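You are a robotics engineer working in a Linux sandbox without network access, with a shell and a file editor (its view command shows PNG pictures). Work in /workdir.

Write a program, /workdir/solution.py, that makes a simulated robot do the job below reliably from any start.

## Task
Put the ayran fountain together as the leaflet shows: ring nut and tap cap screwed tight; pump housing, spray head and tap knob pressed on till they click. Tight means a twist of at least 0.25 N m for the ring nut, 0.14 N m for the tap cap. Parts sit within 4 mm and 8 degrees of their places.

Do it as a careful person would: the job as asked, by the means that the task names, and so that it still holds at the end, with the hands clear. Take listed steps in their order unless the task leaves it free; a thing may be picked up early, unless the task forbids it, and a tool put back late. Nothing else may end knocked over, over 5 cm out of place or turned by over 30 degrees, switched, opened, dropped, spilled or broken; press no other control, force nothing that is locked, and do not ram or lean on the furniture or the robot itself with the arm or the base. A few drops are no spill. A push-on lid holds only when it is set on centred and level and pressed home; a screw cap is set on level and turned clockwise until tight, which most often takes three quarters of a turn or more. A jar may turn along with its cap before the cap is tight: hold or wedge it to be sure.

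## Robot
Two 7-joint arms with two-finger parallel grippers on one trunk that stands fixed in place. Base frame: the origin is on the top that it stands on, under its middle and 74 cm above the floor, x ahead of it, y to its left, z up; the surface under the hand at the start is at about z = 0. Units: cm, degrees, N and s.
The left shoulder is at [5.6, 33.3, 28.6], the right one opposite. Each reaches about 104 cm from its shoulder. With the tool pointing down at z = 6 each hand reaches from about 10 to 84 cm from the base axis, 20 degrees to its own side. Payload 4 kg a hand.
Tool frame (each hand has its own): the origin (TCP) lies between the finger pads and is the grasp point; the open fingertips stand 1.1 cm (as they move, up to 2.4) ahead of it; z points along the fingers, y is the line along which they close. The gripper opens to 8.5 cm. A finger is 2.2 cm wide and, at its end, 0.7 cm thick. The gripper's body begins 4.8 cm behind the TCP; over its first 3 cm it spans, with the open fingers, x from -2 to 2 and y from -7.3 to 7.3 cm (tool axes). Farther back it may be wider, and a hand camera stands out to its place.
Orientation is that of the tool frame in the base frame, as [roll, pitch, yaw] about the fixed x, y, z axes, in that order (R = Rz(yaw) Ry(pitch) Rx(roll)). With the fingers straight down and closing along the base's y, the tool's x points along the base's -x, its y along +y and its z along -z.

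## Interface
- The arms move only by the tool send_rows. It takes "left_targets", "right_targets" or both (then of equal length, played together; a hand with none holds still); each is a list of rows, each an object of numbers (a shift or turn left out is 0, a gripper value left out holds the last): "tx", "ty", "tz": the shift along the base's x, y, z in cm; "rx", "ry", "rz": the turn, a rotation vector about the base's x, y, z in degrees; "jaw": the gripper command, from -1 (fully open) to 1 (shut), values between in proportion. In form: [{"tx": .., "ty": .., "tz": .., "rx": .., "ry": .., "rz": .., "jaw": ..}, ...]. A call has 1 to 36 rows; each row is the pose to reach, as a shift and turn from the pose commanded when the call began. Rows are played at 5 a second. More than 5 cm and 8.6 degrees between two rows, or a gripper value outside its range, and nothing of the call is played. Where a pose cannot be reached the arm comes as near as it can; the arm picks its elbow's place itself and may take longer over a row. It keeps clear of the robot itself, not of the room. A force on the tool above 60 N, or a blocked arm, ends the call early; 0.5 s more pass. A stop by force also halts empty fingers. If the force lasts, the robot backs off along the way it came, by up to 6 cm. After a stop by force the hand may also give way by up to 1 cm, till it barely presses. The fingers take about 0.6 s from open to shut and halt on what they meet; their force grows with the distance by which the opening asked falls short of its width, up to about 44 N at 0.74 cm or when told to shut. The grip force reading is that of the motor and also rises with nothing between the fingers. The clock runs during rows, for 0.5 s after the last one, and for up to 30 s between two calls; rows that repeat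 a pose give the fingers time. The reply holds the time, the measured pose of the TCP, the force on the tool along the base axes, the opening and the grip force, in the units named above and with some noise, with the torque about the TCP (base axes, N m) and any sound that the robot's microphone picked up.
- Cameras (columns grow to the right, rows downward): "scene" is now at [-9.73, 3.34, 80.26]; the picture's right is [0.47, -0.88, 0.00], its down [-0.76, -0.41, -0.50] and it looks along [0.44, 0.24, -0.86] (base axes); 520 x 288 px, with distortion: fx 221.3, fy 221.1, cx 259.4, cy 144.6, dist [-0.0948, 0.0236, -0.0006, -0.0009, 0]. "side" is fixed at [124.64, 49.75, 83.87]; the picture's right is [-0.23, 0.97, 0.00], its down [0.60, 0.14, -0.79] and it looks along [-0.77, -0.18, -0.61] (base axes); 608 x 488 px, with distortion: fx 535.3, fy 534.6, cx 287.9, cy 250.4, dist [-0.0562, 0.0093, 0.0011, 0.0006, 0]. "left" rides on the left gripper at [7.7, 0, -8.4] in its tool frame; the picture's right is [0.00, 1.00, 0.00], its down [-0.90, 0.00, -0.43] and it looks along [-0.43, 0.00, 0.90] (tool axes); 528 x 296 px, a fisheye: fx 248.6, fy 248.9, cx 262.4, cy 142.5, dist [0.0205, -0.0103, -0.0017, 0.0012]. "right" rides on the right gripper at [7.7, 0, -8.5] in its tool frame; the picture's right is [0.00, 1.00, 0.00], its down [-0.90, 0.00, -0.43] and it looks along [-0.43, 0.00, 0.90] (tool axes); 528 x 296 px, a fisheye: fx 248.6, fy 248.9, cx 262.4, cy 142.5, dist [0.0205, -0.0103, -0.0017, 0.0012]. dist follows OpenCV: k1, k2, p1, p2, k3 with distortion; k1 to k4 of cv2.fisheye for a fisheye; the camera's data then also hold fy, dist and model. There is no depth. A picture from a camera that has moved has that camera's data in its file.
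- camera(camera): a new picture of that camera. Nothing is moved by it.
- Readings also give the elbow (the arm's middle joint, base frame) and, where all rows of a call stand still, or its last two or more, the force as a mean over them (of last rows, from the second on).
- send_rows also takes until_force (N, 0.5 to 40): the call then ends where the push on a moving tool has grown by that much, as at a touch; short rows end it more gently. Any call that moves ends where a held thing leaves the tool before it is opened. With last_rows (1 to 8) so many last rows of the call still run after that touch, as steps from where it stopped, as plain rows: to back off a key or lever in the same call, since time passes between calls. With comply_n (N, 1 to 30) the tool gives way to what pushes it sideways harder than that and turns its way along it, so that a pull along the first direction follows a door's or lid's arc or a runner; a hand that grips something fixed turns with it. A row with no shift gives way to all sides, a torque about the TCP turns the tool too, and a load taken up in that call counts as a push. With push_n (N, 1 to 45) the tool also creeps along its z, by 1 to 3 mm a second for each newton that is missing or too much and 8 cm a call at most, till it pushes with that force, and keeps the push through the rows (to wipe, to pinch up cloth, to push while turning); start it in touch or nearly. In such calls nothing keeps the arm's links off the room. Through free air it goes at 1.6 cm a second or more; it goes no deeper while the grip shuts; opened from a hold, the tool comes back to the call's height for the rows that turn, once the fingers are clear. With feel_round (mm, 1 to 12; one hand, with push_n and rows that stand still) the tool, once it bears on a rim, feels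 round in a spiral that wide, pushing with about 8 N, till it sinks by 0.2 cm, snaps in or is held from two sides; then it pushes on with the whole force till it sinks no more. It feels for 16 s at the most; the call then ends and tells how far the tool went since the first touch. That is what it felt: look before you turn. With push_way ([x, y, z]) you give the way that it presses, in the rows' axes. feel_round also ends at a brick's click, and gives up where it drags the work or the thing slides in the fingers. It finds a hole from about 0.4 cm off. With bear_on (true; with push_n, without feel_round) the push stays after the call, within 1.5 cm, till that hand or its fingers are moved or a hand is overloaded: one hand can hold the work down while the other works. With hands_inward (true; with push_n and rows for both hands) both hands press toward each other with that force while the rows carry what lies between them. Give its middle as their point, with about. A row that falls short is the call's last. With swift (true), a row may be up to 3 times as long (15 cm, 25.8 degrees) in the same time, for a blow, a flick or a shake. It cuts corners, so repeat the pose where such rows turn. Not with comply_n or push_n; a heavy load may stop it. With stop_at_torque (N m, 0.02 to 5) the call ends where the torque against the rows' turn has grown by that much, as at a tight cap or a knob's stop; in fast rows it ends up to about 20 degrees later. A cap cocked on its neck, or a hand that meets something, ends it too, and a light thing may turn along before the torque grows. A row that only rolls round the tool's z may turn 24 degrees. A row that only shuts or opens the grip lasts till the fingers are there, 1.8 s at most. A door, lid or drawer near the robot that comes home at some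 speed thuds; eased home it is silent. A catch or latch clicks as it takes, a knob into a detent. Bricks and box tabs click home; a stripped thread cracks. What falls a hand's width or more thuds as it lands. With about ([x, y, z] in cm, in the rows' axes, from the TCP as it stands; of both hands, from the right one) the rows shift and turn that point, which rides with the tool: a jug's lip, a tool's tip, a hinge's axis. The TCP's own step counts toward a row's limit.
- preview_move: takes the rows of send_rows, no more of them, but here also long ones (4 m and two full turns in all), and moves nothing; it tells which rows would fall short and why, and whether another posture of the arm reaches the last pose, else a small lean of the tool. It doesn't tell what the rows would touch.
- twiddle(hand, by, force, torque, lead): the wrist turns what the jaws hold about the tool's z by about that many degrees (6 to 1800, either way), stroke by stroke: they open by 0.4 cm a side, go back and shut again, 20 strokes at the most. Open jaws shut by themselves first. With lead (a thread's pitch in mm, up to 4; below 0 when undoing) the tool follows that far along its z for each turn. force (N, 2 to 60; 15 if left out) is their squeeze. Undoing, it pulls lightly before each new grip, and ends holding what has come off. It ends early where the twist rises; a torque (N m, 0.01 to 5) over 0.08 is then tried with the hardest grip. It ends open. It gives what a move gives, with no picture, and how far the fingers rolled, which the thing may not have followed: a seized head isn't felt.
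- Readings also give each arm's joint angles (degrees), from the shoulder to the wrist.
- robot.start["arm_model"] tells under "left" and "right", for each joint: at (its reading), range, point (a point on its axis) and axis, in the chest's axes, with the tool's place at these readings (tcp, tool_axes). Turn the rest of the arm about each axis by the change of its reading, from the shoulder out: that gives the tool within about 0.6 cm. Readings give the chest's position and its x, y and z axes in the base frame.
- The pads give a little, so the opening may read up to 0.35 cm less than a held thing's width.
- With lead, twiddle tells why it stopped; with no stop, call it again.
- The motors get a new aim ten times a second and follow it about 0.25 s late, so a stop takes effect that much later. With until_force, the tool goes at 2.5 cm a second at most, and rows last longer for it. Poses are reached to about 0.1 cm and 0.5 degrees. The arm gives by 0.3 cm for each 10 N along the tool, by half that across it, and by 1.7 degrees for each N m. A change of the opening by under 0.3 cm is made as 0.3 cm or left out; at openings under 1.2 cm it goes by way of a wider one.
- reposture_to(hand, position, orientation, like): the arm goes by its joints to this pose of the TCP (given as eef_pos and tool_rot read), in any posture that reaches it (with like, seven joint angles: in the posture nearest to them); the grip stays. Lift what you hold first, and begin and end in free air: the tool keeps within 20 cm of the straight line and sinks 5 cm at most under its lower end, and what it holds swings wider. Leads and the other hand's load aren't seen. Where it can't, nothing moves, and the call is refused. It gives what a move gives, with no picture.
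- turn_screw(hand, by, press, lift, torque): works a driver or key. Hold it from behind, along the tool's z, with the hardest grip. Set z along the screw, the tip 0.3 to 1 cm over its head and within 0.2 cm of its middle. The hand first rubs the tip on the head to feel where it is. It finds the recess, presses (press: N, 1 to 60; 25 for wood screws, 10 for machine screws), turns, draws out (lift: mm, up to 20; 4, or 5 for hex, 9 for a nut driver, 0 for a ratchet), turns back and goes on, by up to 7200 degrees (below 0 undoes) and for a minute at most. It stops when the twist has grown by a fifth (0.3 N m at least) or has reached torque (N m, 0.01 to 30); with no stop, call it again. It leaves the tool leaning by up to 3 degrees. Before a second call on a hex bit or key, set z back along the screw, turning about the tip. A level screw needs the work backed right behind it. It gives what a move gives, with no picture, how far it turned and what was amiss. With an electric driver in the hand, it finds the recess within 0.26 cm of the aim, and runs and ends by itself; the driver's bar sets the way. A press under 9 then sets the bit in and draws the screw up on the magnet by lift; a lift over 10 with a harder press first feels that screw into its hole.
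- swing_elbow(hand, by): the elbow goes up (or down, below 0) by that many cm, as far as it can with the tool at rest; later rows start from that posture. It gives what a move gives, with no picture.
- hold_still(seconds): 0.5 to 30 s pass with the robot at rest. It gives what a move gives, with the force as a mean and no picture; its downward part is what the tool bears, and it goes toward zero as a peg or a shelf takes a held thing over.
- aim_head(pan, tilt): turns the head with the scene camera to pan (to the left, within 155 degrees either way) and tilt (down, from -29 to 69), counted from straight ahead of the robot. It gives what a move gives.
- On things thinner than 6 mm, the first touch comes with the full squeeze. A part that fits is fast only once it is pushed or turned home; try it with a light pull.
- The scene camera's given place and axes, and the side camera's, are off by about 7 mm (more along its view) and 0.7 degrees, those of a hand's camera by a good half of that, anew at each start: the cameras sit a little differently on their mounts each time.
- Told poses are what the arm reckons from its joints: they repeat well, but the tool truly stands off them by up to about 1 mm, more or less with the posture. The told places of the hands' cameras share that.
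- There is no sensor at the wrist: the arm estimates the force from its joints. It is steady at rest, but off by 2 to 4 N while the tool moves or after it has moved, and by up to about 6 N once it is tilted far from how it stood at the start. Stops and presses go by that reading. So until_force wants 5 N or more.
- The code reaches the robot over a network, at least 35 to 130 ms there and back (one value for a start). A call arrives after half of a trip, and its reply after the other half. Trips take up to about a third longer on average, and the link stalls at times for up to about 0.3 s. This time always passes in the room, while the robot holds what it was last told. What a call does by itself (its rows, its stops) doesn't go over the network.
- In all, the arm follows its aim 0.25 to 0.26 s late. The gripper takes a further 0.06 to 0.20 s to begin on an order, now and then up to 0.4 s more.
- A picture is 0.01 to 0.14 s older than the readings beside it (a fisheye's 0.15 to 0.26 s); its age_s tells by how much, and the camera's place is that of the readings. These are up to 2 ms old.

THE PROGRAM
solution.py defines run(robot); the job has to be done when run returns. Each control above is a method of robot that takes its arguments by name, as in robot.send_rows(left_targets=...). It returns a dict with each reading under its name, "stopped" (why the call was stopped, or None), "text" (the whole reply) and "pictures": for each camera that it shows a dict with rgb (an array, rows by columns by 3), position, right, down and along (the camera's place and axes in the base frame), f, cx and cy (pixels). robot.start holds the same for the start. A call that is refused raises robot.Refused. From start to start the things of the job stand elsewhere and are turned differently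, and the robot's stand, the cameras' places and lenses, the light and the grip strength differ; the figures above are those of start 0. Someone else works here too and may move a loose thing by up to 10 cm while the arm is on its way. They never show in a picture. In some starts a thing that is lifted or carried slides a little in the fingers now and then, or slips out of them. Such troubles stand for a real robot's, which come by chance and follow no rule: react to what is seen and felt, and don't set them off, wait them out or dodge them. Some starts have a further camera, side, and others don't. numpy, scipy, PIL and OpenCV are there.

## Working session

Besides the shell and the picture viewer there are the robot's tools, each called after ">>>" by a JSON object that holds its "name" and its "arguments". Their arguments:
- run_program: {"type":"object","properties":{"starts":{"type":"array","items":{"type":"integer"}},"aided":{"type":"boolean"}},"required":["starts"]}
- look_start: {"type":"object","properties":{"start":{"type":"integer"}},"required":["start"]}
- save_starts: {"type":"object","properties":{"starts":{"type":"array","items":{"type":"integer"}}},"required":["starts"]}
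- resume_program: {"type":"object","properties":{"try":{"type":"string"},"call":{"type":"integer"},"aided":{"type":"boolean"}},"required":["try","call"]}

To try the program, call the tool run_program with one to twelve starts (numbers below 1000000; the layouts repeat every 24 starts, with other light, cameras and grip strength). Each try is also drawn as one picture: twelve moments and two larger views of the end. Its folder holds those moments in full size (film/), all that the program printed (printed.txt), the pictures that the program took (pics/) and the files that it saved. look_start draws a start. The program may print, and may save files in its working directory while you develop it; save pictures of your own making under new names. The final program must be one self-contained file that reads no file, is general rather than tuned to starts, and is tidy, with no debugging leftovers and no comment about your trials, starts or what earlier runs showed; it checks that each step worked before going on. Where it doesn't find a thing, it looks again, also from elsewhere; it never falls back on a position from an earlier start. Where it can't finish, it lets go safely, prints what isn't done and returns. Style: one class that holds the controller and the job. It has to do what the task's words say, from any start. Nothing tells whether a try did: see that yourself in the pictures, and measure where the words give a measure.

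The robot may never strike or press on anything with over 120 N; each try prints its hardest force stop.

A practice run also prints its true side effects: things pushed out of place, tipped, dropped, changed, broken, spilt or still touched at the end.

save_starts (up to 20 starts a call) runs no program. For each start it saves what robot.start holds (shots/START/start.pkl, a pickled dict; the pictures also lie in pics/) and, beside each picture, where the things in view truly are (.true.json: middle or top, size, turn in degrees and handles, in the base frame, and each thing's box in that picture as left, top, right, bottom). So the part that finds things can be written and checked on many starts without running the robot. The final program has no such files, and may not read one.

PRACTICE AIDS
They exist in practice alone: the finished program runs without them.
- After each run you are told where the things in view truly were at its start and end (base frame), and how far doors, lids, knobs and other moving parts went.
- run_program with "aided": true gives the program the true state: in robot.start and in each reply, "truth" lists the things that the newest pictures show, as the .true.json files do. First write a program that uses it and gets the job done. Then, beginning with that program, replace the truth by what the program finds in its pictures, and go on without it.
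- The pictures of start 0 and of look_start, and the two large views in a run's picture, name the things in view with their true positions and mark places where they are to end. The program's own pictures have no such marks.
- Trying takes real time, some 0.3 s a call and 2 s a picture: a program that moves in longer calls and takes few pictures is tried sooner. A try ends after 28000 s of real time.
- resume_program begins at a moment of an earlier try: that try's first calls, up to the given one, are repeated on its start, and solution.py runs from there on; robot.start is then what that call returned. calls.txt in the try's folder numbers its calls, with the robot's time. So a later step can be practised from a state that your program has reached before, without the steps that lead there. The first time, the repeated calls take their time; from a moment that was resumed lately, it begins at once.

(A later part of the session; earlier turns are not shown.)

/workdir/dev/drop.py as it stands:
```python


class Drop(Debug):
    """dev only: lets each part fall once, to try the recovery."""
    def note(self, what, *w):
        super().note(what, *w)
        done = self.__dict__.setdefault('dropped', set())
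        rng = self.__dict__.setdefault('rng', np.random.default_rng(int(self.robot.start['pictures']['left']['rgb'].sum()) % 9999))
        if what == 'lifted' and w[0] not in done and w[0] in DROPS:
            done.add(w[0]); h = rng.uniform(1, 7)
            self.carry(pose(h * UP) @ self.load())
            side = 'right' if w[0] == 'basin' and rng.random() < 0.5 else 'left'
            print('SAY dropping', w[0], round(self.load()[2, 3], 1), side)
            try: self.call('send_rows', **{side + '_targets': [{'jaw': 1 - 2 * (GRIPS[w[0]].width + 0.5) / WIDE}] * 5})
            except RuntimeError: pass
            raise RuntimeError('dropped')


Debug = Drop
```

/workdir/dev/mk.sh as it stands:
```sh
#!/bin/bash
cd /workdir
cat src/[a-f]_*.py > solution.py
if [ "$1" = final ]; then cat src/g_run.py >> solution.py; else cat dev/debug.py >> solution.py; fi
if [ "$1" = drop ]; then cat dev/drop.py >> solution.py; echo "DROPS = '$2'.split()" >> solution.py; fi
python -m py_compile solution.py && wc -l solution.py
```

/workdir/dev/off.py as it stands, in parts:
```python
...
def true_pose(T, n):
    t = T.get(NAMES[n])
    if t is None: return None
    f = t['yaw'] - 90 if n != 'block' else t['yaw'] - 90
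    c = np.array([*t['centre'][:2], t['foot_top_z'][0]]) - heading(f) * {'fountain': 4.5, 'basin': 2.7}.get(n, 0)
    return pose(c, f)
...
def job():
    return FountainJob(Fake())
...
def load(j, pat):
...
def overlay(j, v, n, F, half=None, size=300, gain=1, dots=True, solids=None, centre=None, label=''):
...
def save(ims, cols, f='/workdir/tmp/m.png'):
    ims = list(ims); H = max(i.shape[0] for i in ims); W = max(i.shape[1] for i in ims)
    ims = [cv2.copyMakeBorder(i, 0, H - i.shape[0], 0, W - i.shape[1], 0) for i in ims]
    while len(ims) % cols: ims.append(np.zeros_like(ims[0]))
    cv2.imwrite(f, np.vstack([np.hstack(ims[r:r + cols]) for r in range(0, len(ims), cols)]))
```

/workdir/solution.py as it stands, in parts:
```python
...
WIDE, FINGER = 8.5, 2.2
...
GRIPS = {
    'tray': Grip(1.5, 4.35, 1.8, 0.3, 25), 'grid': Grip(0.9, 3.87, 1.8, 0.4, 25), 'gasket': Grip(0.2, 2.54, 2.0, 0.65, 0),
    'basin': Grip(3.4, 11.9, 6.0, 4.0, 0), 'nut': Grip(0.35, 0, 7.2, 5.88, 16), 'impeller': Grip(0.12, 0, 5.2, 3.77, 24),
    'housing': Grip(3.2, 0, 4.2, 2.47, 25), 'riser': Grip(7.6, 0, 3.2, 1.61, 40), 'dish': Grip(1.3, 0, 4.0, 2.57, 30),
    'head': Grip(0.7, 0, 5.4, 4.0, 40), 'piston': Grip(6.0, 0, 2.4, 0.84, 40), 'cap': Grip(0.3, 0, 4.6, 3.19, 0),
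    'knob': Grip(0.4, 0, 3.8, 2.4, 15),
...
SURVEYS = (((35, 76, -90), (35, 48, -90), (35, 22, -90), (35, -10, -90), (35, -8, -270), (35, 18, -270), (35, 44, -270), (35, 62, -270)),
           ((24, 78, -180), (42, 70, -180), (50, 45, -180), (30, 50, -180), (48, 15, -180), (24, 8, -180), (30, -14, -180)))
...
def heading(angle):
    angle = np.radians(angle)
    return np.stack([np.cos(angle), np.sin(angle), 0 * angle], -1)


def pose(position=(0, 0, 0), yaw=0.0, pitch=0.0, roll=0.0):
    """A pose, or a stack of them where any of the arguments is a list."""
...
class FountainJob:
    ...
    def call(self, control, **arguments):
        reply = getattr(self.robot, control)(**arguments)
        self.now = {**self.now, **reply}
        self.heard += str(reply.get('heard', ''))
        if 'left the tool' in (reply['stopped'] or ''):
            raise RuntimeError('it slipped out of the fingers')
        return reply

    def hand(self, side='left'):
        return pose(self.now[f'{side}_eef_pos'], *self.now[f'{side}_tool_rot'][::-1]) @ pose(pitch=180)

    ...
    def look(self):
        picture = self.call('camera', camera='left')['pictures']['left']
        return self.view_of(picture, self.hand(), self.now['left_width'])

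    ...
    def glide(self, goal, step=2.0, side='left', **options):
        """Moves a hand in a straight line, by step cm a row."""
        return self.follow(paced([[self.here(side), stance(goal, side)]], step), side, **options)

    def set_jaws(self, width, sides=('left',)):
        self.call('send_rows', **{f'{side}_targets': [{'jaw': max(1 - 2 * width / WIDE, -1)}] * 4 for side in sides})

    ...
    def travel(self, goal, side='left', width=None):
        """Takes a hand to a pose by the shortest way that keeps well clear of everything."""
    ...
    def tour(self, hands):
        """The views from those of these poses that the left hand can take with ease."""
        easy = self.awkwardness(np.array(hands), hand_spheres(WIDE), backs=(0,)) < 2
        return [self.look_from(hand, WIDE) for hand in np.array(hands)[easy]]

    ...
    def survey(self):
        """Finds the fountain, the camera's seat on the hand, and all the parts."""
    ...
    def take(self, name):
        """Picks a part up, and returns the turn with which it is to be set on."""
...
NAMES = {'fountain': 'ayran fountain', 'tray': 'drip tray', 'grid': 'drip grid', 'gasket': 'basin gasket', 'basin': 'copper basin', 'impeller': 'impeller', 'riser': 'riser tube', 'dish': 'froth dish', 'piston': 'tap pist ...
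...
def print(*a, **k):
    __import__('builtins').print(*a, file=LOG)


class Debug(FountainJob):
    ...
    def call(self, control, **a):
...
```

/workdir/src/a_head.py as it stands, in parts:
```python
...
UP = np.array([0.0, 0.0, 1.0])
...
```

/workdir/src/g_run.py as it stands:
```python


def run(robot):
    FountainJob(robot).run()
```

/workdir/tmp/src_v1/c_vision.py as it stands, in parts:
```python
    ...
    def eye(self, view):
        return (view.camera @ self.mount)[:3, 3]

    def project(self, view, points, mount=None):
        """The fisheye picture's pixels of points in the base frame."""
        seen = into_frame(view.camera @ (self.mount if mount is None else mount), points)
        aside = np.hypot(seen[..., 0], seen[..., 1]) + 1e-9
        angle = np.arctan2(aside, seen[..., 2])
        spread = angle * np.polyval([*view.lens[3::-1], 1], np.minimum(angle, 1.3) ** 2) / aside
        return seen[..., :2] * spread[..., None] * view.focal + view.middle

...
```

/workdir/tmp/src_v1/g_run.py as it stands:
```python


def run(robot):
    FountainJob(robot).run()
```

```bash
cd /workdir && grep -n "" runs/028_start254/log.txt | sed -n '/==== piston/,/MOVED ayran/p' | cut -c1-250; echo; grep -n "" runs/028_start132/log.txt | sed -n '/==== cap/,$p' | cut -c1-230 | head -40
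```

```text
224:[329] ==== piston t=751.5
225:[329] plan piston [ 0.  12.1  0.6  0.7  1.2] [0. 0. 0.]
226:[329] travel left [  26.4   50.    13.6 -134.1    0.     0. ] cost 33 gap 3.2
227:[331] sighted piston p86 sup 0.94 shift [-0.05 -0.03] err [-0.01 -0.12  0.  ]
228:[335] sighted piston p87 sup 0.85 shift [0.03 0.01] err [ 0.03 -0.11  0.  ]
229:[336] gripped piston p88 w 0.85 stance [  26.4   50.     9.  -134.1    0.1   -0.2] belief [ 0.03  0.01 -8.47] true [-0.06 -0.07 -8.47] tilt 0 F [-0.1, 1.3, 0.1]
230:[338] lifted piston p89 w 0.85 stance [  26.3   50.    12.  -134.1    0.2   -0.2] belief [ 0.03  0.01 -8.47] true [-0.1  -0.01 -8.48] tilt 0 F [-0.4, 1.8, 0.3]
231:[340] travel left [  41.7   26.9   33.  -193.6    0.1   -0.2] cost 24 gap 3.3
232:[342] hover piston p90 w 0.85 stance [  41.7   27.    30.1 -193.7    0.4   -0.1] belief [ 0.03  0.01 -8.47] true [-0.04 -0.04 -8.41] tilt 0 to seat [0.1  0.05 0.15] to axis [14.9   0.28] F [-0.1, 1.6, 0.1]
233:[344] set piston 19.66 true (array([41.8, 27. , 19.7]), -76.0, 1)
234:[346] MOVED ayran fountain [31.4, 26.8, 9.4] [33.9, 26.7, 11.6] 11
261:[351] ==== piston t=785.3
262:[351] travel left [ 26.5  41.2  36.  -90.    0.    0. ] cost 9 gap 8.8
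263:[353] travel left [  26.5   53.2   36.  -270.     0.     0. ] cost 23 gap 10.3
264:[356]    cand block [25.6 48.4] 0.91 0.87
265:[356]    whiteness [0. 0.]
266:[356] found block [25.6 48.4] err [ 0.04 -0.05  0.  ] yaw -0.5
267:[356] plan piston [ 1.3 17.6  0.6  1.1  1.2] [  0. -20.   0.]
268:[356] travel left [  27.3   47.2   13.6 -137.5  -20.     0. ] cost 20 gap 3.6
269:[357] MOVED spray head [32.6, 34.5, 30.0] [32.9, 34.2, 30.1] 1
270:[358] sighted piston p95 sup 0.26 shift [0.62 0.57] err [-18.46   3.03 -16.9 ] tilt 2
271:[358] travel left [ 25.6  42.4  36.  -90.    0.    0. ] cost 17 gap 4.4
272:[359] MOVED ayran fountain [36.3, 37.1, 9.4] [36.3, 36.4, 9.4] 0
331:[387] ==== piston t=857.1
332:[387] plan piston [ 1.3 17.6  0.6  1.1  1.2] [  0. -20.   0.]
333:[387] travel left [  27.3   47.2   13.6 -137.3  -20.     0. ] cost 20 gap 3.7
334:[389] sighted piston p108 sup 0.25 shift [0.61 0.6 ] err [-17.94   3.24 -16.8 ] tilt 3
335:[389] travel left [ 25.7  42.3  36.  -90.    0.    0. ] cost 17 gap 4.0
336:[390] MOVED riser tube [29.7, 40.5, 23.3] [31.7, 35.9, 24.9] 18
337:[390] MOVED froth dish [29.5, 40.9, 23.5] [31.7, 36.1, 25.3] 18
338:[390] MOVED pump housing [31.4, 36.2, 20.0] [32.3, 34.3, 19.4] 14
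339:[390] MOVED spray head [28.0, 44.8, 26.3] [31.1, 37.6, 30.0] 24
340:[391] travel left [  25.7   54.3   36.  -270.     0.     0. ] cost 23 gap 10.4
341:[396]    cand block [25.6 48.4] 0.93 0.98
342:[396]    whiteness [0.00102596 0.        ]
343:[396] found block [25.6 48.3] err [ 0.05 -0.07  0.  ] yaw -0.3
344:[396] plan piston [ 0.  12.4  0.6  0.7  1.2] [0. 0. 0.]
345:[396] travel left [  25.8   51.1   13.6 -137.3    0.     0. ] cost 17 gap 5.0
346:[398] sighted piston p111 sup 0.38 shift [0.3  0.26] err [-17.84   8.39 -16.8 ] tilt 3
347:[398] travel left [ 25.6  42.3  36.  -90.    0.    0. ] cost 17 gap 5.4
348:[400] travel left [  25.6   54.3   36.  -270.     0.     0. ] cost 23 gap 10.4
349:[403]    cand block [25.6 48.4] 0.93 0.98
350:[403]    whiteness [0.         0.00235878]
351:[403] found block [25.7 48.3] err [ 0.06 -0.07  0.  ] yaw -0.2
352:[403] plan piston [ 1.3 17.6  0.6  1.1  1.2] [  0. -20.   0.]
353:[403] travel left [  27.3   47.2   13.6 -137.2  -20.     0. ] cost 20 gap 3.7
354:[405] sighted piston p114 sup 0.24 shift [0.6  0.58] err [-17.85   3.11 -16.8 ] tilt 3
355:[405] travel left [ 25.7  42.3  36.  -90.    0.    0. ] cost 17 gap 3.9
356:[406] MOVED riser tube [31.7, 35.8, 24.9] [33.9, 15.7, 4.2] 113
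357:[406] MOVED froth dish [31.7, 36.0, 25.3] [34.1, 16.4, 3.9] 116
358:[406] MOVED pump housing [32.3, 34.3, 19.4] [36.4, 30.5, 18.4] 34
359:[406] MOVED spray head [31.1, 37.5, 30.1] [34.9, 20.7, 2.1] 110
360:[406] send_rows stopped: None | heard thud
361:[407] travel left [  25.7   54.3   36.  -270.     0.     0. ] cost 23 gap 10.3
362:[410]    cand block [25.6 48.4] 0.93 0.97
363:[410]    whiteness [0. 0.]
364:[410] found block [25.6 48.3] err [ 0.04 -0.05  0.  ] yaw -0.3
365:[410] plan piston [ 1.3 17.6  0.6  1.1  1.2] [  0. -20.   0.]
366:[410] travel left [  27.3   47.2   13.6 -137.3  -20.     0. ] cost 20 gap 3.7
367:[411] MOVED pump housing [36.4, 30.5, 18.4] [36.0, 30.0, 18.3] 32
368:[412] sighted piston p117 sup 0.22 shift [0.63 0.65] err [-17.65   3.19 -16.8 ] tilt 3
369:[412] travel left [ 25.6  42.3  36.  -90.    0.    0. ] cost 17 gap 4.0
370:[413] MOVED pump housing [36.0, 30.0, 18.3] [36.0, 29.3, 17.3] 0
371:[414] travel left [  25.6   54.3   36.  -270.     0.     0. ] cost 23 gap 10.4
372:[419]    cand block [25.6 48.4] 0.94 0.99
373:[419]    whiteness [0.0046311  0.00017976]
374:[419] found block [25.7 48.4] err [ 0.06 -0.05  0.  ] yaw -0.3
375:[420] SAY piston: it would not stay in sight | widths 8.48 5.01 hand [  25.7   54.4   36.  -270.2   -0.3    0.1] true (array([43.5, 43.1, 17.3]), -41.0, 3)
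376:[422] ==== piston t=925.6
377:[422] plan piston [ 0.  12.4  0.6  0.7  1.2] [0. 0. 0.]
378:[422] travel left [  25.8   51.2   13.6 -137.3    0.     0. ] cost 19 gap 5.1
379:[424] sighted piston p121 sup 0.35 shift [0.25 0.23] err [-17.47   8.28 -16.8 ] tilt 3
380:[424] travel left [ 25.7  42.4  36.  -90.    0.    0. ] cost 17 gap 5.5
381:[426] travel left [  25.7   54.4   36.  -270.     0.     0. ] cost 23 gap 10.3
382:[429]    cand block [25.6 48.4] 0.93 0.99
383:[429]    whiteness [0. 0.]
384:[429] found block [25.6 48.3] err [ 0.04 -0.09  0.  ] yaw -0.2
385:[429] plan piston [ 1.3 17.7  0.6  1.1  1.2] [  0. -20.   0.]
386:[429] travel left [  27.3   47.2   13.6 -137.2  -20.     0. ] cost 20 gap 3.6
387:[431] sighted piston p124 sup 0.24 shift [0.59 0.67] err [-17.38   3.08 -16.8 ] tilt 3
388:[431] travel left [ 25.6  42.3  36.  -90.    0.    0. ] cost 17 gap 4.0
389:[432] MOVED ayran fountain [35.7, 36.5, 9.4] [35.2, 36.5, 9.4] 0
426:[453] ==== piston t=986.0
427:[453] plan piston [ 1.3 18.   0.6  1.3  1.2] [  0. -20.   0.]
428:[453] travel left [  27.    47.3   13.6 -139.2  -20.     0. ] cost 20 gap 3.5
429:[455] sighted piston p134 sup 0.21 shift [0.56 0.58] err [-14.95   2.5  -16.8 ] tilt 3
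430:[455] travel left [ 25.4  42.5  36.  -90.    0.    0. ] cost 19 gap 3.2
431:[456] MOVED ayran fountain [34.0, 36.1, 9.4] [34.5, 35.3, 10.3] 8

299:[517] ==== cap t=1128.6
300:[517] plan cap [3.2] [0. 0. 0.]
301:[517] travel left [  47.6   69.8    8.9 -120.     0.     0. ] cost 35 gap 4.2
302:[519] sighted cap p122 sup 0.95 shift [ 0.   -0.16] err [ 0.23 -0.06  0.  ]
303:[523] sighted cap p123 sup 0.91 shift [-0.03  0.05] err [ 0.2  -0.01  0.  ]
304:[524] gripped cap p124 w 3.21 stance [  47.6   69.7    2.6 -120.    -0.5    0. ] belief [ 0.    0.07 -2.65] true [ 0.07 -0.16 -2.65] tilt 0 F [-1.0, 1.4, -0.4]
305:[526] lifted cap p125 w 3.21 stance [  47.6   69.7    5.7 -120.    -0.5    0. ] belief [ 0.    0.07 -2.65] true [ 0.06 -0.22 -2.61] tilt 0 F [0.1, 0.5, -2.7]
306:[528] send_rows stopped: stopped in row 5 (left hand): the held thing left the tool; the commanded pose is now the measured one | heard None
307:[529] SAY cap: it slipped out of the fingers | widths 0.0 5.05 hand [  47.7   69.7   10.7 -120.    -0.5    0. ] true (array([51.1, 75.4,  0. ]), -227.0, 178)
308:[531] ==== cap t=1145.8
309:[531] travel left [ 47.7  63.7  36.  -90.    0.    0. ] cost 15 gap 14.3
310:[533] travel left [  47.7   75.7   36.  -270.     0.     0. ] cost 23 gap 30.3
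311:[536]    cand cap [51.2 75.2] 0.89 0.85
312:[536] found cap [51.3 75.4] err [ 0.22 -0.05  0.  ] tilt 178
313:[536] plan cap [3.3] [0. 0. 0.]
314:[536] travel left [  51.3   75.4    8.9 -180.     0.     0. ] cost 19 gap 6.9
315:[538] sighted cap p129 sup 0.80 shift [0.04 0.  ] err [ 0.26 -0.04  0.  ] tilt 178
316:[542] sighted cap p130 sup 0.66 shift [-0.04  0.01] err [ 0.21 -0.04  0.  ] tilt 178
317:[543] gripped cap p131 w 3.21 stance [  51.3   75.4    2.7 -180.2   -0.    -0.1] belief [-0.09  0.01 -2.7 ] true [ 0.17 -0.03 -2.7 ] tilt 180 F [-1.6, 2.1, 0.4]
318:[545] lifted cap p132 w 3.21 stance [  51.3   75.3    5.6 -180.2   -0.    -0.1] belief [-0.09  0.01 -2.7 ] true [ 0.19 -0.05 -2.75] tilt 180 F [0.7, 0.9, -1.7]
319:[547] travel left [  41.4   30.1   30.2 -177.8    0.    -0.1] cost 37 gap 3.1
320:[549] hover cap p133 w 3.21 stance [  41.4   30.1   27.3 -177.8    0.1   -0.4] belief [-0.09  0.01 -2.7 ] true [ 0.05 -0.09 -2.76] tilt 180 to seat [-0.21  0.12 -0.05] to axis [15.1   0.66] F [-0.2, 1.2, -0.1]
321:[551] feel cap 20.10016699662329
322:[552] send_rows stopped: stopped in row 2 (left hand): it sank and bears again, or is held from two sides; the commanded pose is now the measured one | heard None
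323:[553] set cap 20.11 true (array([41. , 29.9, 20.1]), -224.0, 179)
324:[555] travel left [  41.5   30.1   26.1 -180.     0.     0. ] cost 8 gap 1.9
325:[558] twiddle cap None 720.0 5 [  41.03   30.01   22.04 -360.     -0.2     0.2 ]
326:[560] twiddle cap None 720.0 5 [  41.13   30.22   22.09 -360.6     0.1     0.  ]
327:[562] twiddle cap None 720.0 5 [  41.05   30.24   22.13 -361.4    -0.4     0.2 ]
328:[564] twiddle cap None 720.0 5 [  41.1    30.23   22.24 -361.4     0.     -0.7 ]
329:[566] twiddle cap None 720.0 5 [  41.16   30.21   22.2  -361.7     0.1    -0.1 ]
330:[568] twiddle cap None 720.0 5 [  41.25   30.33   22.11 -362.1    -0.5    -0.5 ]
331:[570] SAY cap: it did not get tight | widths 4.75 5.05 hand [  41.5   30.    22.1 -362.1   -0.2    0.3] true (array([41.1, 30.4, 20.1]), -227.0, 180)
332:[572] ==== cap t=1567.1
333:[572] travel left [  41.5   30.1   26.1 -330.     0.     0. ] cost 181 gap 2.7
334:[575] twiddle cap None 720.0 6 [  41.26   30.15   22.17 -330.2     0.1    -0.8 ]
335:[577] twiddle cap None 720.0 5 [  41.21   30.19   22.13 -330.5    -0.7    -0.1 ]
336:[579] twiddle cap None 720.0 5 [  41.2    30.21   22.15 -330.8    -0.8     0.1 ]
337:[581] twiddle cap None 720.0 5 [  41.35   30.04   22.15 -331.1    -0.7    -0.1 ]
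338:[583] twiddle cap None 720.0 5 [  41.24   30.17   22.28 -331.4     0.2    -0.2 ]
```

```bash
cd /workdir && grep -H calibrated runs/028*/log.txt | cut -c6-140; grep -n "" runs/028_start132/log.txt | sed -n '/==== basin/,/==== nut/p' | grep -v travel | cut -c1-250 | head -40
```

```text
028_start126/log.txt:[44] calibrated 0.87 err [-0.08 -0.04  0.  ] yaw 0.0 [ 0.23 -0.6   0.39] [-0.12 -0.35  0.03]
028_start132/log.txt:[50] calibrated 0.88 err [ 0.18 -0.08  0.  ] yaw 0.2 [-0.19  0.37  0.18] [-0.39  0.61  0.09]
028_start251/log.txt:[44] calibrated 0.88 err [0.03 0.03 0.  ] yaw 0.0 [-0.16  0.16  0.2 ] [-0.03  0.01 -0.34]
028_start253/log.txt:[46] calibrated 0.88 err [-0.06 -0.01  0.  ] yaw 0.3 [-0.11 -0.01  0.05] [-0.14  0.21 -0.03]
028_start254/log.txt:[42] calibrated 0.89 err [ 0.   -0.11  0.  ] yaw 0.4 [ 0.27 -0.08 -0.13] [0.06 0.34 0.2 ]
028_start255/log.txt:[44] calibrated 0.9 err [0.07 0.04 0.  ] yaw 0.3 [-0.02  0.19  0.48] [-0.17  0.1   0.16]
028_start256/log.txt:[42] calibrated 0.88 err [ 0.06 -0.03  0.  ] yaw 0.2 [0.27 0.17 0.65] [ 0.35 -0.04  0.08]
028_start257/log.txt:[42] calibrated 0.86 err [-0.06  0.06  0.  ] yaw -0.4 [ 0.11 -0.27  0.15] [ 0.32  0.17 -0.34]
028_start258/log.txt:[46] calibrated 0.89 err [ 0.04 -0.04  0.  ] yaw -0.2 [-0.07  0.23 -0.29] [-0.01  0.12 -0.33]
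028_start259/log.txt:[42] calibrated 0.87 err [-0.    0.04  0.  ] yaw 0.0 [-0.1  -0.07 -0.11] [-0.1   0.57  0.52]
028_start260/log.txt:[42] calibrated 0.89 err [-0.09  0.11  0.  ] yaw -0.1 [-0.53  0.11 -0.04] [-0.25 -0.06 -0.37]
028_start261/log.txt:[42] calibrated 0.87 err [-0.04  0.03  0.  ] yaw 0.4 [-0.05  0.11  0.14] [-0.21 -0.27 -0.14]
99:[126] ==== basin t=215.8
103:[139] sighted basin p37 sup 0.91 shift [-0.03 -0.05] err [ 0.11 -0.21  0.  ] yaw 0.1
104:[139] handier [0 0 0] 0.1 0.1
107:[148] sighted basin p38 sup 0.86 shift [-0.1  -0.08] err [ 0.01 -0.29  0.  ] yaw -0.2
108:[149] gripped basin p39 w 3.97 stance [  38.4    8.4    5.7 -118.9    0.2    0.1] belief [11.97 -0.03 -5.63] true [11.88 -0.09 -5.63] tilt 0 F [0.8, 0.5, 0.9]
109:[151] lifted basin p40 w 3.97 stance [  38.4    8.5    7.6 -118.9    0.2    0.1] belief [11.97 -0.03 -5.63] true [11.89 -0.05 -5.61] tilt 0 F [-0.8, 1.6, -3.9]
110:[155] hover basin p41 w 3.97 stance [ 26.   41.4  25.8 -87.8  -0.2   0. ] belief [11.97 -0.03 -5.63] true [12.   -0.06 -5.74] tilt 0 to seat [ 0.01 -0.04 -0.1 ] to axis [ 0.2  -0.14] F [-1.1, 5.9, -2.4]
111:[157] set basin 15.61 true (array([26.30164477, 29.50577136, 15.4       ]), 2.0, 0)
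112:[159] SAY basin: it would not go on | widths 3.97 3.97 hand [ 26.1  41.3  25.8 -87.8   0.3   0.1] true (array([26.50164477, 29.40577136, 20.        ]), 2.0, 0)
113:[162] hover basin p43 w 3.97 stance [  38.4    8.5    9.6 -118.8   -0.1    0.4] belief [11.97 -0.03 -5.63] true [11.86 -0.09 -5.73] tilt 0 to seat [-0.01  0.11 -0.1 ] to axis [  6.44 -31.43] F [-0.2, 5.0, -1.3]
114:[164] set basin -0.03 true (array([32.73852679, -1.89101403,  0.        ]), -29.0, 0)
116:[168] ==== basin t=301.2
120:[182] sighted basin p46 sup 0.91 shift [ 0.19 -0.03] err [ 0.1  -0.15  0.  ] yaw 0.3
121:[182] handier [0 0 0] 0.1 0.1
124:[189] sighted basin p47 sup 0.87 shift [-0.11 -0.06] err [-0.01 -0.2   0.  ] yaw 0.0
125:[190] gripped basin p48 w 3.97 stance [  38.6    8.4    5.6 -118.6    0.3    0. ] belief [11.94 -0.05 -5.56] true [11.95 -0.07 -5.56] tilt 0 F [0.5, -1.2, -0.7]
126:[192] lifted basin p49 w 3.97 stance [  38.6    8.4    7.5 -118.7    0.3   -0.1] belief [11.94 -0.05 -5.56] true [11.88 -0.04 -5.55] tilt 0 F [-0.8, 1.6, -3.1]
127:[196] hover basin p50 w 3.97 stance [ 25.9  41.4  25.8 -87.2   0.1  -0.1] belief [11.94 -0.05 -5.56] true [11.95 -0.04 -6.07] tilt 1 to seat [ 0.01  0.01 -0.5 ] to axis [ 0.2  -0.08] F [0.0, 2.5, -3.6]
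128:[198] set basin 16.22 true (array([26.30164477, 29.50577136, 15.6       ]), 2.0, 0)
129:[200] SAY basin: it would not go on | widths 4.0 4.0 hand [ 26.   41.3  25.8 -87.5   0.4   0.1] true (array([26.40164477, 29.40577136, 19.6       ]), 2.0, 0)
130:[203] hover basin p52 w 4.0 stance [  38.6    8.4    9.7 -118.8    0.1    0.2] belief [11.94 -0.05 -5.56] true [11.74 -0.01 -6.45] tilt 1 to seat [ 0.1   0.15 -0.8 ] to axis [  6.74 -31.43] F [-1.9, -0.2, -3.3]
131:[205] set basin 0.82 true (array([32.83852679, -1.89101403, -0.2       ]), -29.0, 1)
133:[209] ==== basin t=386.5
137:[223] sighted basin p55 sup 0.91 shift [0.28 0.19] err [ 0.1  -0.11  0.  ] yaw -0.3
138:[223] handier [0 0 0] 0.1 0.1
141:[232] sighted basin p56 sup 0.87 shift [-0.09 -0.08] err [ 0.01 -0.19  0.  ] yaw -0.6
142:[233] gripped basin p57 w 4.0 stance [  38.7    8.7    5.7 -118.1    0.1   -0.2] belief [11.92  0.02 -5.68] true [11.82 -0.03 -5.68] tilt 0 F [-3.0, 1.1, -2.6]
143:[235] lifted basin p58 w 3.97 stance [  38.8    8.6    7.6 -118.2    0.2   -0.2] belief [11.92  0.02 -5.68] true [11.82 -0.04 -5.79] tilt 0 F [-2.0, -0.2, -5.3]
144:[239] hover basin p59 w 3.97 stance [ 25.9  41.3  25.9 -87.6  -0.   -0.1] belief [11.92  0.02 -5.68] true [11.98 -0.07 -5.87] tilt 0 to seat [-0.09 -0.09 -0.2 ] to axis [ 0.1  -0.18] F [1.0, 1.7, -1.3]
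145:[241] set basin 15.38 true (array([26.30370026, 29.45869292, 15.1       ]), 3.0, 1)
146:[243] SAY basin: it would not go on | widths 3.97 3.97 hand [ 26.   41.3  26.  -87.5   0.5   0. ] true (array([26.50370026, 29.35869292, 20.        ]), 3.0, 1)
147:[246] hover basin p61 w 3.97 stance [  38.8    8.6    9.8 -118.3    0.3   -0.1] belief [11.92  0.02 -5.68] true [11.82 -0.06 -5.88] tilt 0 to seat [ 0.    0.11 -0.1 ] to axis [  6.91 -31.28] F [-0.9, 1.3, -1.7]
148:[248] set basin 0.08 true (array([33.2160415 , -1.73242678,  0.        ]), -28.0, 0)
150:[252] ==== basin t=473.5
154:[266] sighted basin p64 sup 0.91 shift [ 0.15 -0.04] err [ 0.05 -0.16  0.  ] yaw -0.0
155:[266] handier [0 0 0] 0.1 0.1
158:[275] sighted basin p65 sup 0.86 shift [-0.12 -0.07] err [-0.07 -0.22  0.  ] yaw -0.4
159:[276] gripped basin p66 w 3.97 stance [  38.8    8.6    5.7 -118.4   -0.3    0. ] belief [11.85  0.1  -5.76] true [11.69  0.07 -5.76] tilt 0 F [0.4, -0.5, 0.9]
160:[278] lifted basin p67 w 3.97 stance [  38.8    8.6    7.6 -118.3   -0.2   -0.1] belief [11.85  0.1  -5.76] true [11.78  0.08 -5.81] tilt 0 F [1.5, 1.2, -4.4]
161:[280] send_rows stopped: stopped in row 5 (right hand): the held thing left the tool; the commanded pose is now the measured one | heard None
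```

```bash
cd /workdir && grep -n "" runs/028_start251/log.txt | sed -n '/==== basin/,$p' | cut -c1-200 | head -42; ls runs/028_start251/film
```

```text
92:[109] ==== basin t=180.5
93:[109] travel left [  26.5    1.    20.  -284.4    0.     0. ] cost 19 gap 3.4
94:[111] travel left [  24.5   -6.8   20.  -104.4    0.     0. ] cost 23 gap 12.9
95:[116] travel left [  22.6   -2.2   22.  -194.4    0.     0. ] cost 12 gap 13.1
96:[118] sighted basin p37 sup 0.91 shift [-0.01 -0.03] err [-0.01  0.05  0.  ] yaw -0.2
97:[118] handier [3 3 0] 4.2 2.9
98:[118] travel left [  25.5    9.3   10.7 -284.2    0.     0. ] cost 12 gap 3.8
99:[124] sighted basin p38 sup 0.92 shift [0.01 0.03] err [0.   0.08 0.  ] yaw -0.5
100:[125] gripped basin p39 w 3.96 stance [  25.5    9.4    5.6 -284.2   -0.1    0.2] belief [-11.93  -0.01  -5.62] true [-11.88  -0.    -5.62] tilt 0 F [-2.3, -0.1, 1.0]
101:[129] travel left [  30.1    3.1   20.  -284.2    0.     0. ] cost 9 gap 3.9
102:[131] travel left [  28.1   -4.6   20.  -104.2    0.     0. ] cost 23 gap 13.0
103:[136] travel left [  26.2   -0.    22.  -194.2    0.     0. ] cost 12 gap 13.1
104:[138] sighted basin p42 sup 0.92 shift [-0.12 -0.03] err [ 0.01 -0.06  0.  ] yaw 0.3
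105:[138] handier [0 0 0] 0.8 0.8
106:[138] travel left [  29.1   11.5   10.7 -284.7    0.     0. ] cost 13 gap 2.7
107:[139] travel right [  23.1  -11.6   10.7 -104.7    0.     0. ] cost 31 gap 3.8
108:[142] SAY basin: the fingers met something on their way to it | widths 6.05 6.0 hand [  29.1   11.4    7.9 -284.8   -0.3    0.1] true (array([19.09200027,  3.49881142,  0.        ]), -15.0, 0)
109:[146] travel right [  48.  -30.   44. -120.    0.    0.] cost 29 gap 9.1
110:[147] ==== basin t=252.3
111:[147] travel left [  30.     3.1   20.  -284.7    0.     0. ] cost 8 gap 4.7
112:[151] travel left [  28.    -4.7   20.  -104.7    0.     0. ] cost 23 gap 13.0
113:[156] travel left [  26.1   -0.1   22.  -194.7    0.     0. ] cost 12 gap 13.1
114:[158] sighted basin p46 sup 0.12 shift [-0.8   1.38] err [ 6.21 -2.18  0.  ] yaw -1.6
115:[158] travel left [  26.1    5.9   36.  -270.     0.     0. ] cost 11 gap 14.9
116:[162]    cand basin [18.4  4. ] 0.81 0.85
117:[162] found basin [19.1  3.5] err [0.   0.05 0.  ] yaw -0.2
118:[162] travel left [  23.     6.6   20.  -285.2    0.     0. ] cost 11 gap 10.6
119:[164] travel left [  20.9   -1.1   20.  -105.2    0.     0. ] cost 23 gap 10.7
120:[167] travel left [  19.1    3.5   22.  -195.2    0.     0. ] cost 12 gap 11.0
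121:[169] sighted basin p50 sup 0.94 shift [0.   0.01] err [0.01 0.05 0.  ] yaw -0.2
122:[169] handier [  3   0 -30] 15.7 3.6
123:[169] travel left [  22.2   15.    10.7 -285.2    0.     0. ] cost 24 gap 1.5
124:[172] SAY basin: the fingers met something on their way to it | widths 6.05 6.83 hand [  22.2   15.     6.  -285.3    0.1   -0. ] true (array([19.09200027,  3.49881142,  0.        ]), -15.0, 0)
125:[174] ==== basin t=305.7
126:[174] travel left [  23.     6.6   20.  -285.2    0.     0. ] cost 12 gap 2.3
127:[176] travel left [  20.9   -1.1   20.  -105.2    0.     0. ] cost 23 gap 10.6
128:[179] travel left [  19.1    3.6   22.  -195.2    0.     0. ] cost 12 gap 11.1
129:[181] sighted basin p54 sup 0.93 shift [ 0.01 -0.01] err [0.02 0.05 0.  ] yaw -0.2
130:[181] handier [  3   0 -30] 15.7 3.6
131:[181] travel left [  22.2   15.    10.7 -285.2    0.     0. ] cost 24 gap 1.5
132:[184] SAY basin: the fingers met something on their way to it | widths 6.05 6.83 hand [  22.3   15.1    6.  -285.2    0.3    0.1] true (array([19.09200027,  3.49881142,  0.        ]), -15.0, 0)
133:[186] ==== basin t=328.4
00_0s.png
01_19s.png
02_43s.png
03_64s.png
04_102s.png
05_121s.png
06_152s.png
07_184s.png
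08_236s.png
09_278s.png
10_347s.png
11_396s.png
```

```bash
cd /workdir/dev && cat > x4.py <<'E'
from off import *
ims=[]
for run in sorted(glob.glob('/workdir/runs/028*')):
    j=job(); vs=load(j,run.split('/')[-1]+'/p0*_survey')
    last=vs[-1]; T=last.d['truth']
    F=true_pose(T,'riser')
    if F is None: continue
    j.things={}
    v=min(vs,key=lambda v: np.linalg.norm(j.project(v,F[:3,3]+5*UP)-[264,120])+ 3*np.linalg.norm(j.eye(v)-F[:3,3]))
    ims.append(overlay(j,v,'riser',F,half=75,size=300,dots=False,label=run[-3:]))
save(ims,4)
E
python x4.py
```

```text
(no output)
```

View /workdir/tmp/m.png

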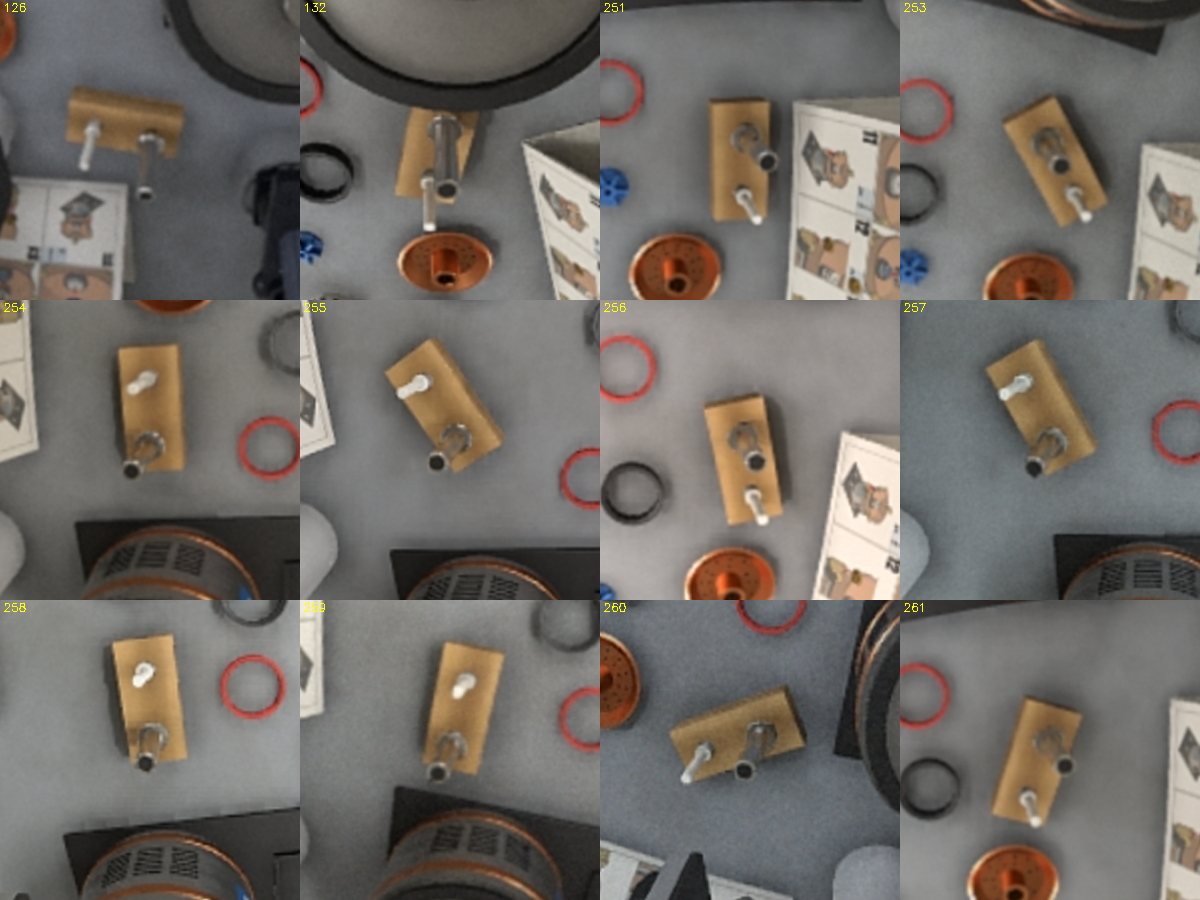

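```bash
cd /workdir && cat > dev/xd.py <<'E'


def run(robot):
    j = Debug(robot); rng = np.random.default_rng(int(robot.start['pictures']['left']['rgb'].sum()) % 9999)
    j.survey(); note = j.note; j.note = lambda *a: None
    names = ['tray', 'grid', 'nut', 'impeller', 'housing', 'dish', 'head', 'cap', 'knob', 'riser', 'piston']
    for n in names:
        j.stage = n
        try:
            j.take(n)
            o = j.held.origin[:3, 3] * [1, 1, 0]
            if n in ('riser', 'piston'): o = o + [9, rng.uniform(-2, 8), 0]
            if n in ('tray', 'grid', 'dish'): o = np.array([rng.uniform(44, 48), {'tray': -22, 'grid': -8, 'dish': 6}[n], 0]) if j.things['basin'][0, 3] < 30 else o - [3, 0, 0]
            pitch = rng.choice([45, 60, 70])
            j.travel(pose(o + (14 if n in ('riser', 'piston') else 12) * UP, -180, pitch))
            try: j.set_jaws(GRIPS[n].width + 2.0)
            except RuntimeError: pass
            j.held = None
            j.call('hold_still', seconds=1.5)
            j.travel(pose(o + 24 * UP, -180), width=WIDE); j.look()
            print('DROP', n, pitch, o.round(1), j.truth[NAMES[n]])
        except RuntimeError as e:
            print('SAY', n, e); j.held = None; j.glide(pose(8 * UP) @ j.hand(), width=WIDE)
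    j.stage = 'tour'
    j.tour([pose((x, y, 36), yaw) for x, y, yaw in SURVEYS[0]])
    for n in names:
        j.stage = 'near' + n
        c = np.array(j.truth[NAMES[n]]['centre']) * [1, 1, 0]
        try:
            j.tour([pose(c + 20 * UP + 2 * heading(yaw), yaw) for yaw in (-90, -270)])
        except RuntimeError as e: print(e)
        print('REST', n, j.truth[NAMES[n]])
E
dev/mk.sh && cat dev/xd.py >> solution.py
```

```text
1127 solution.py
```

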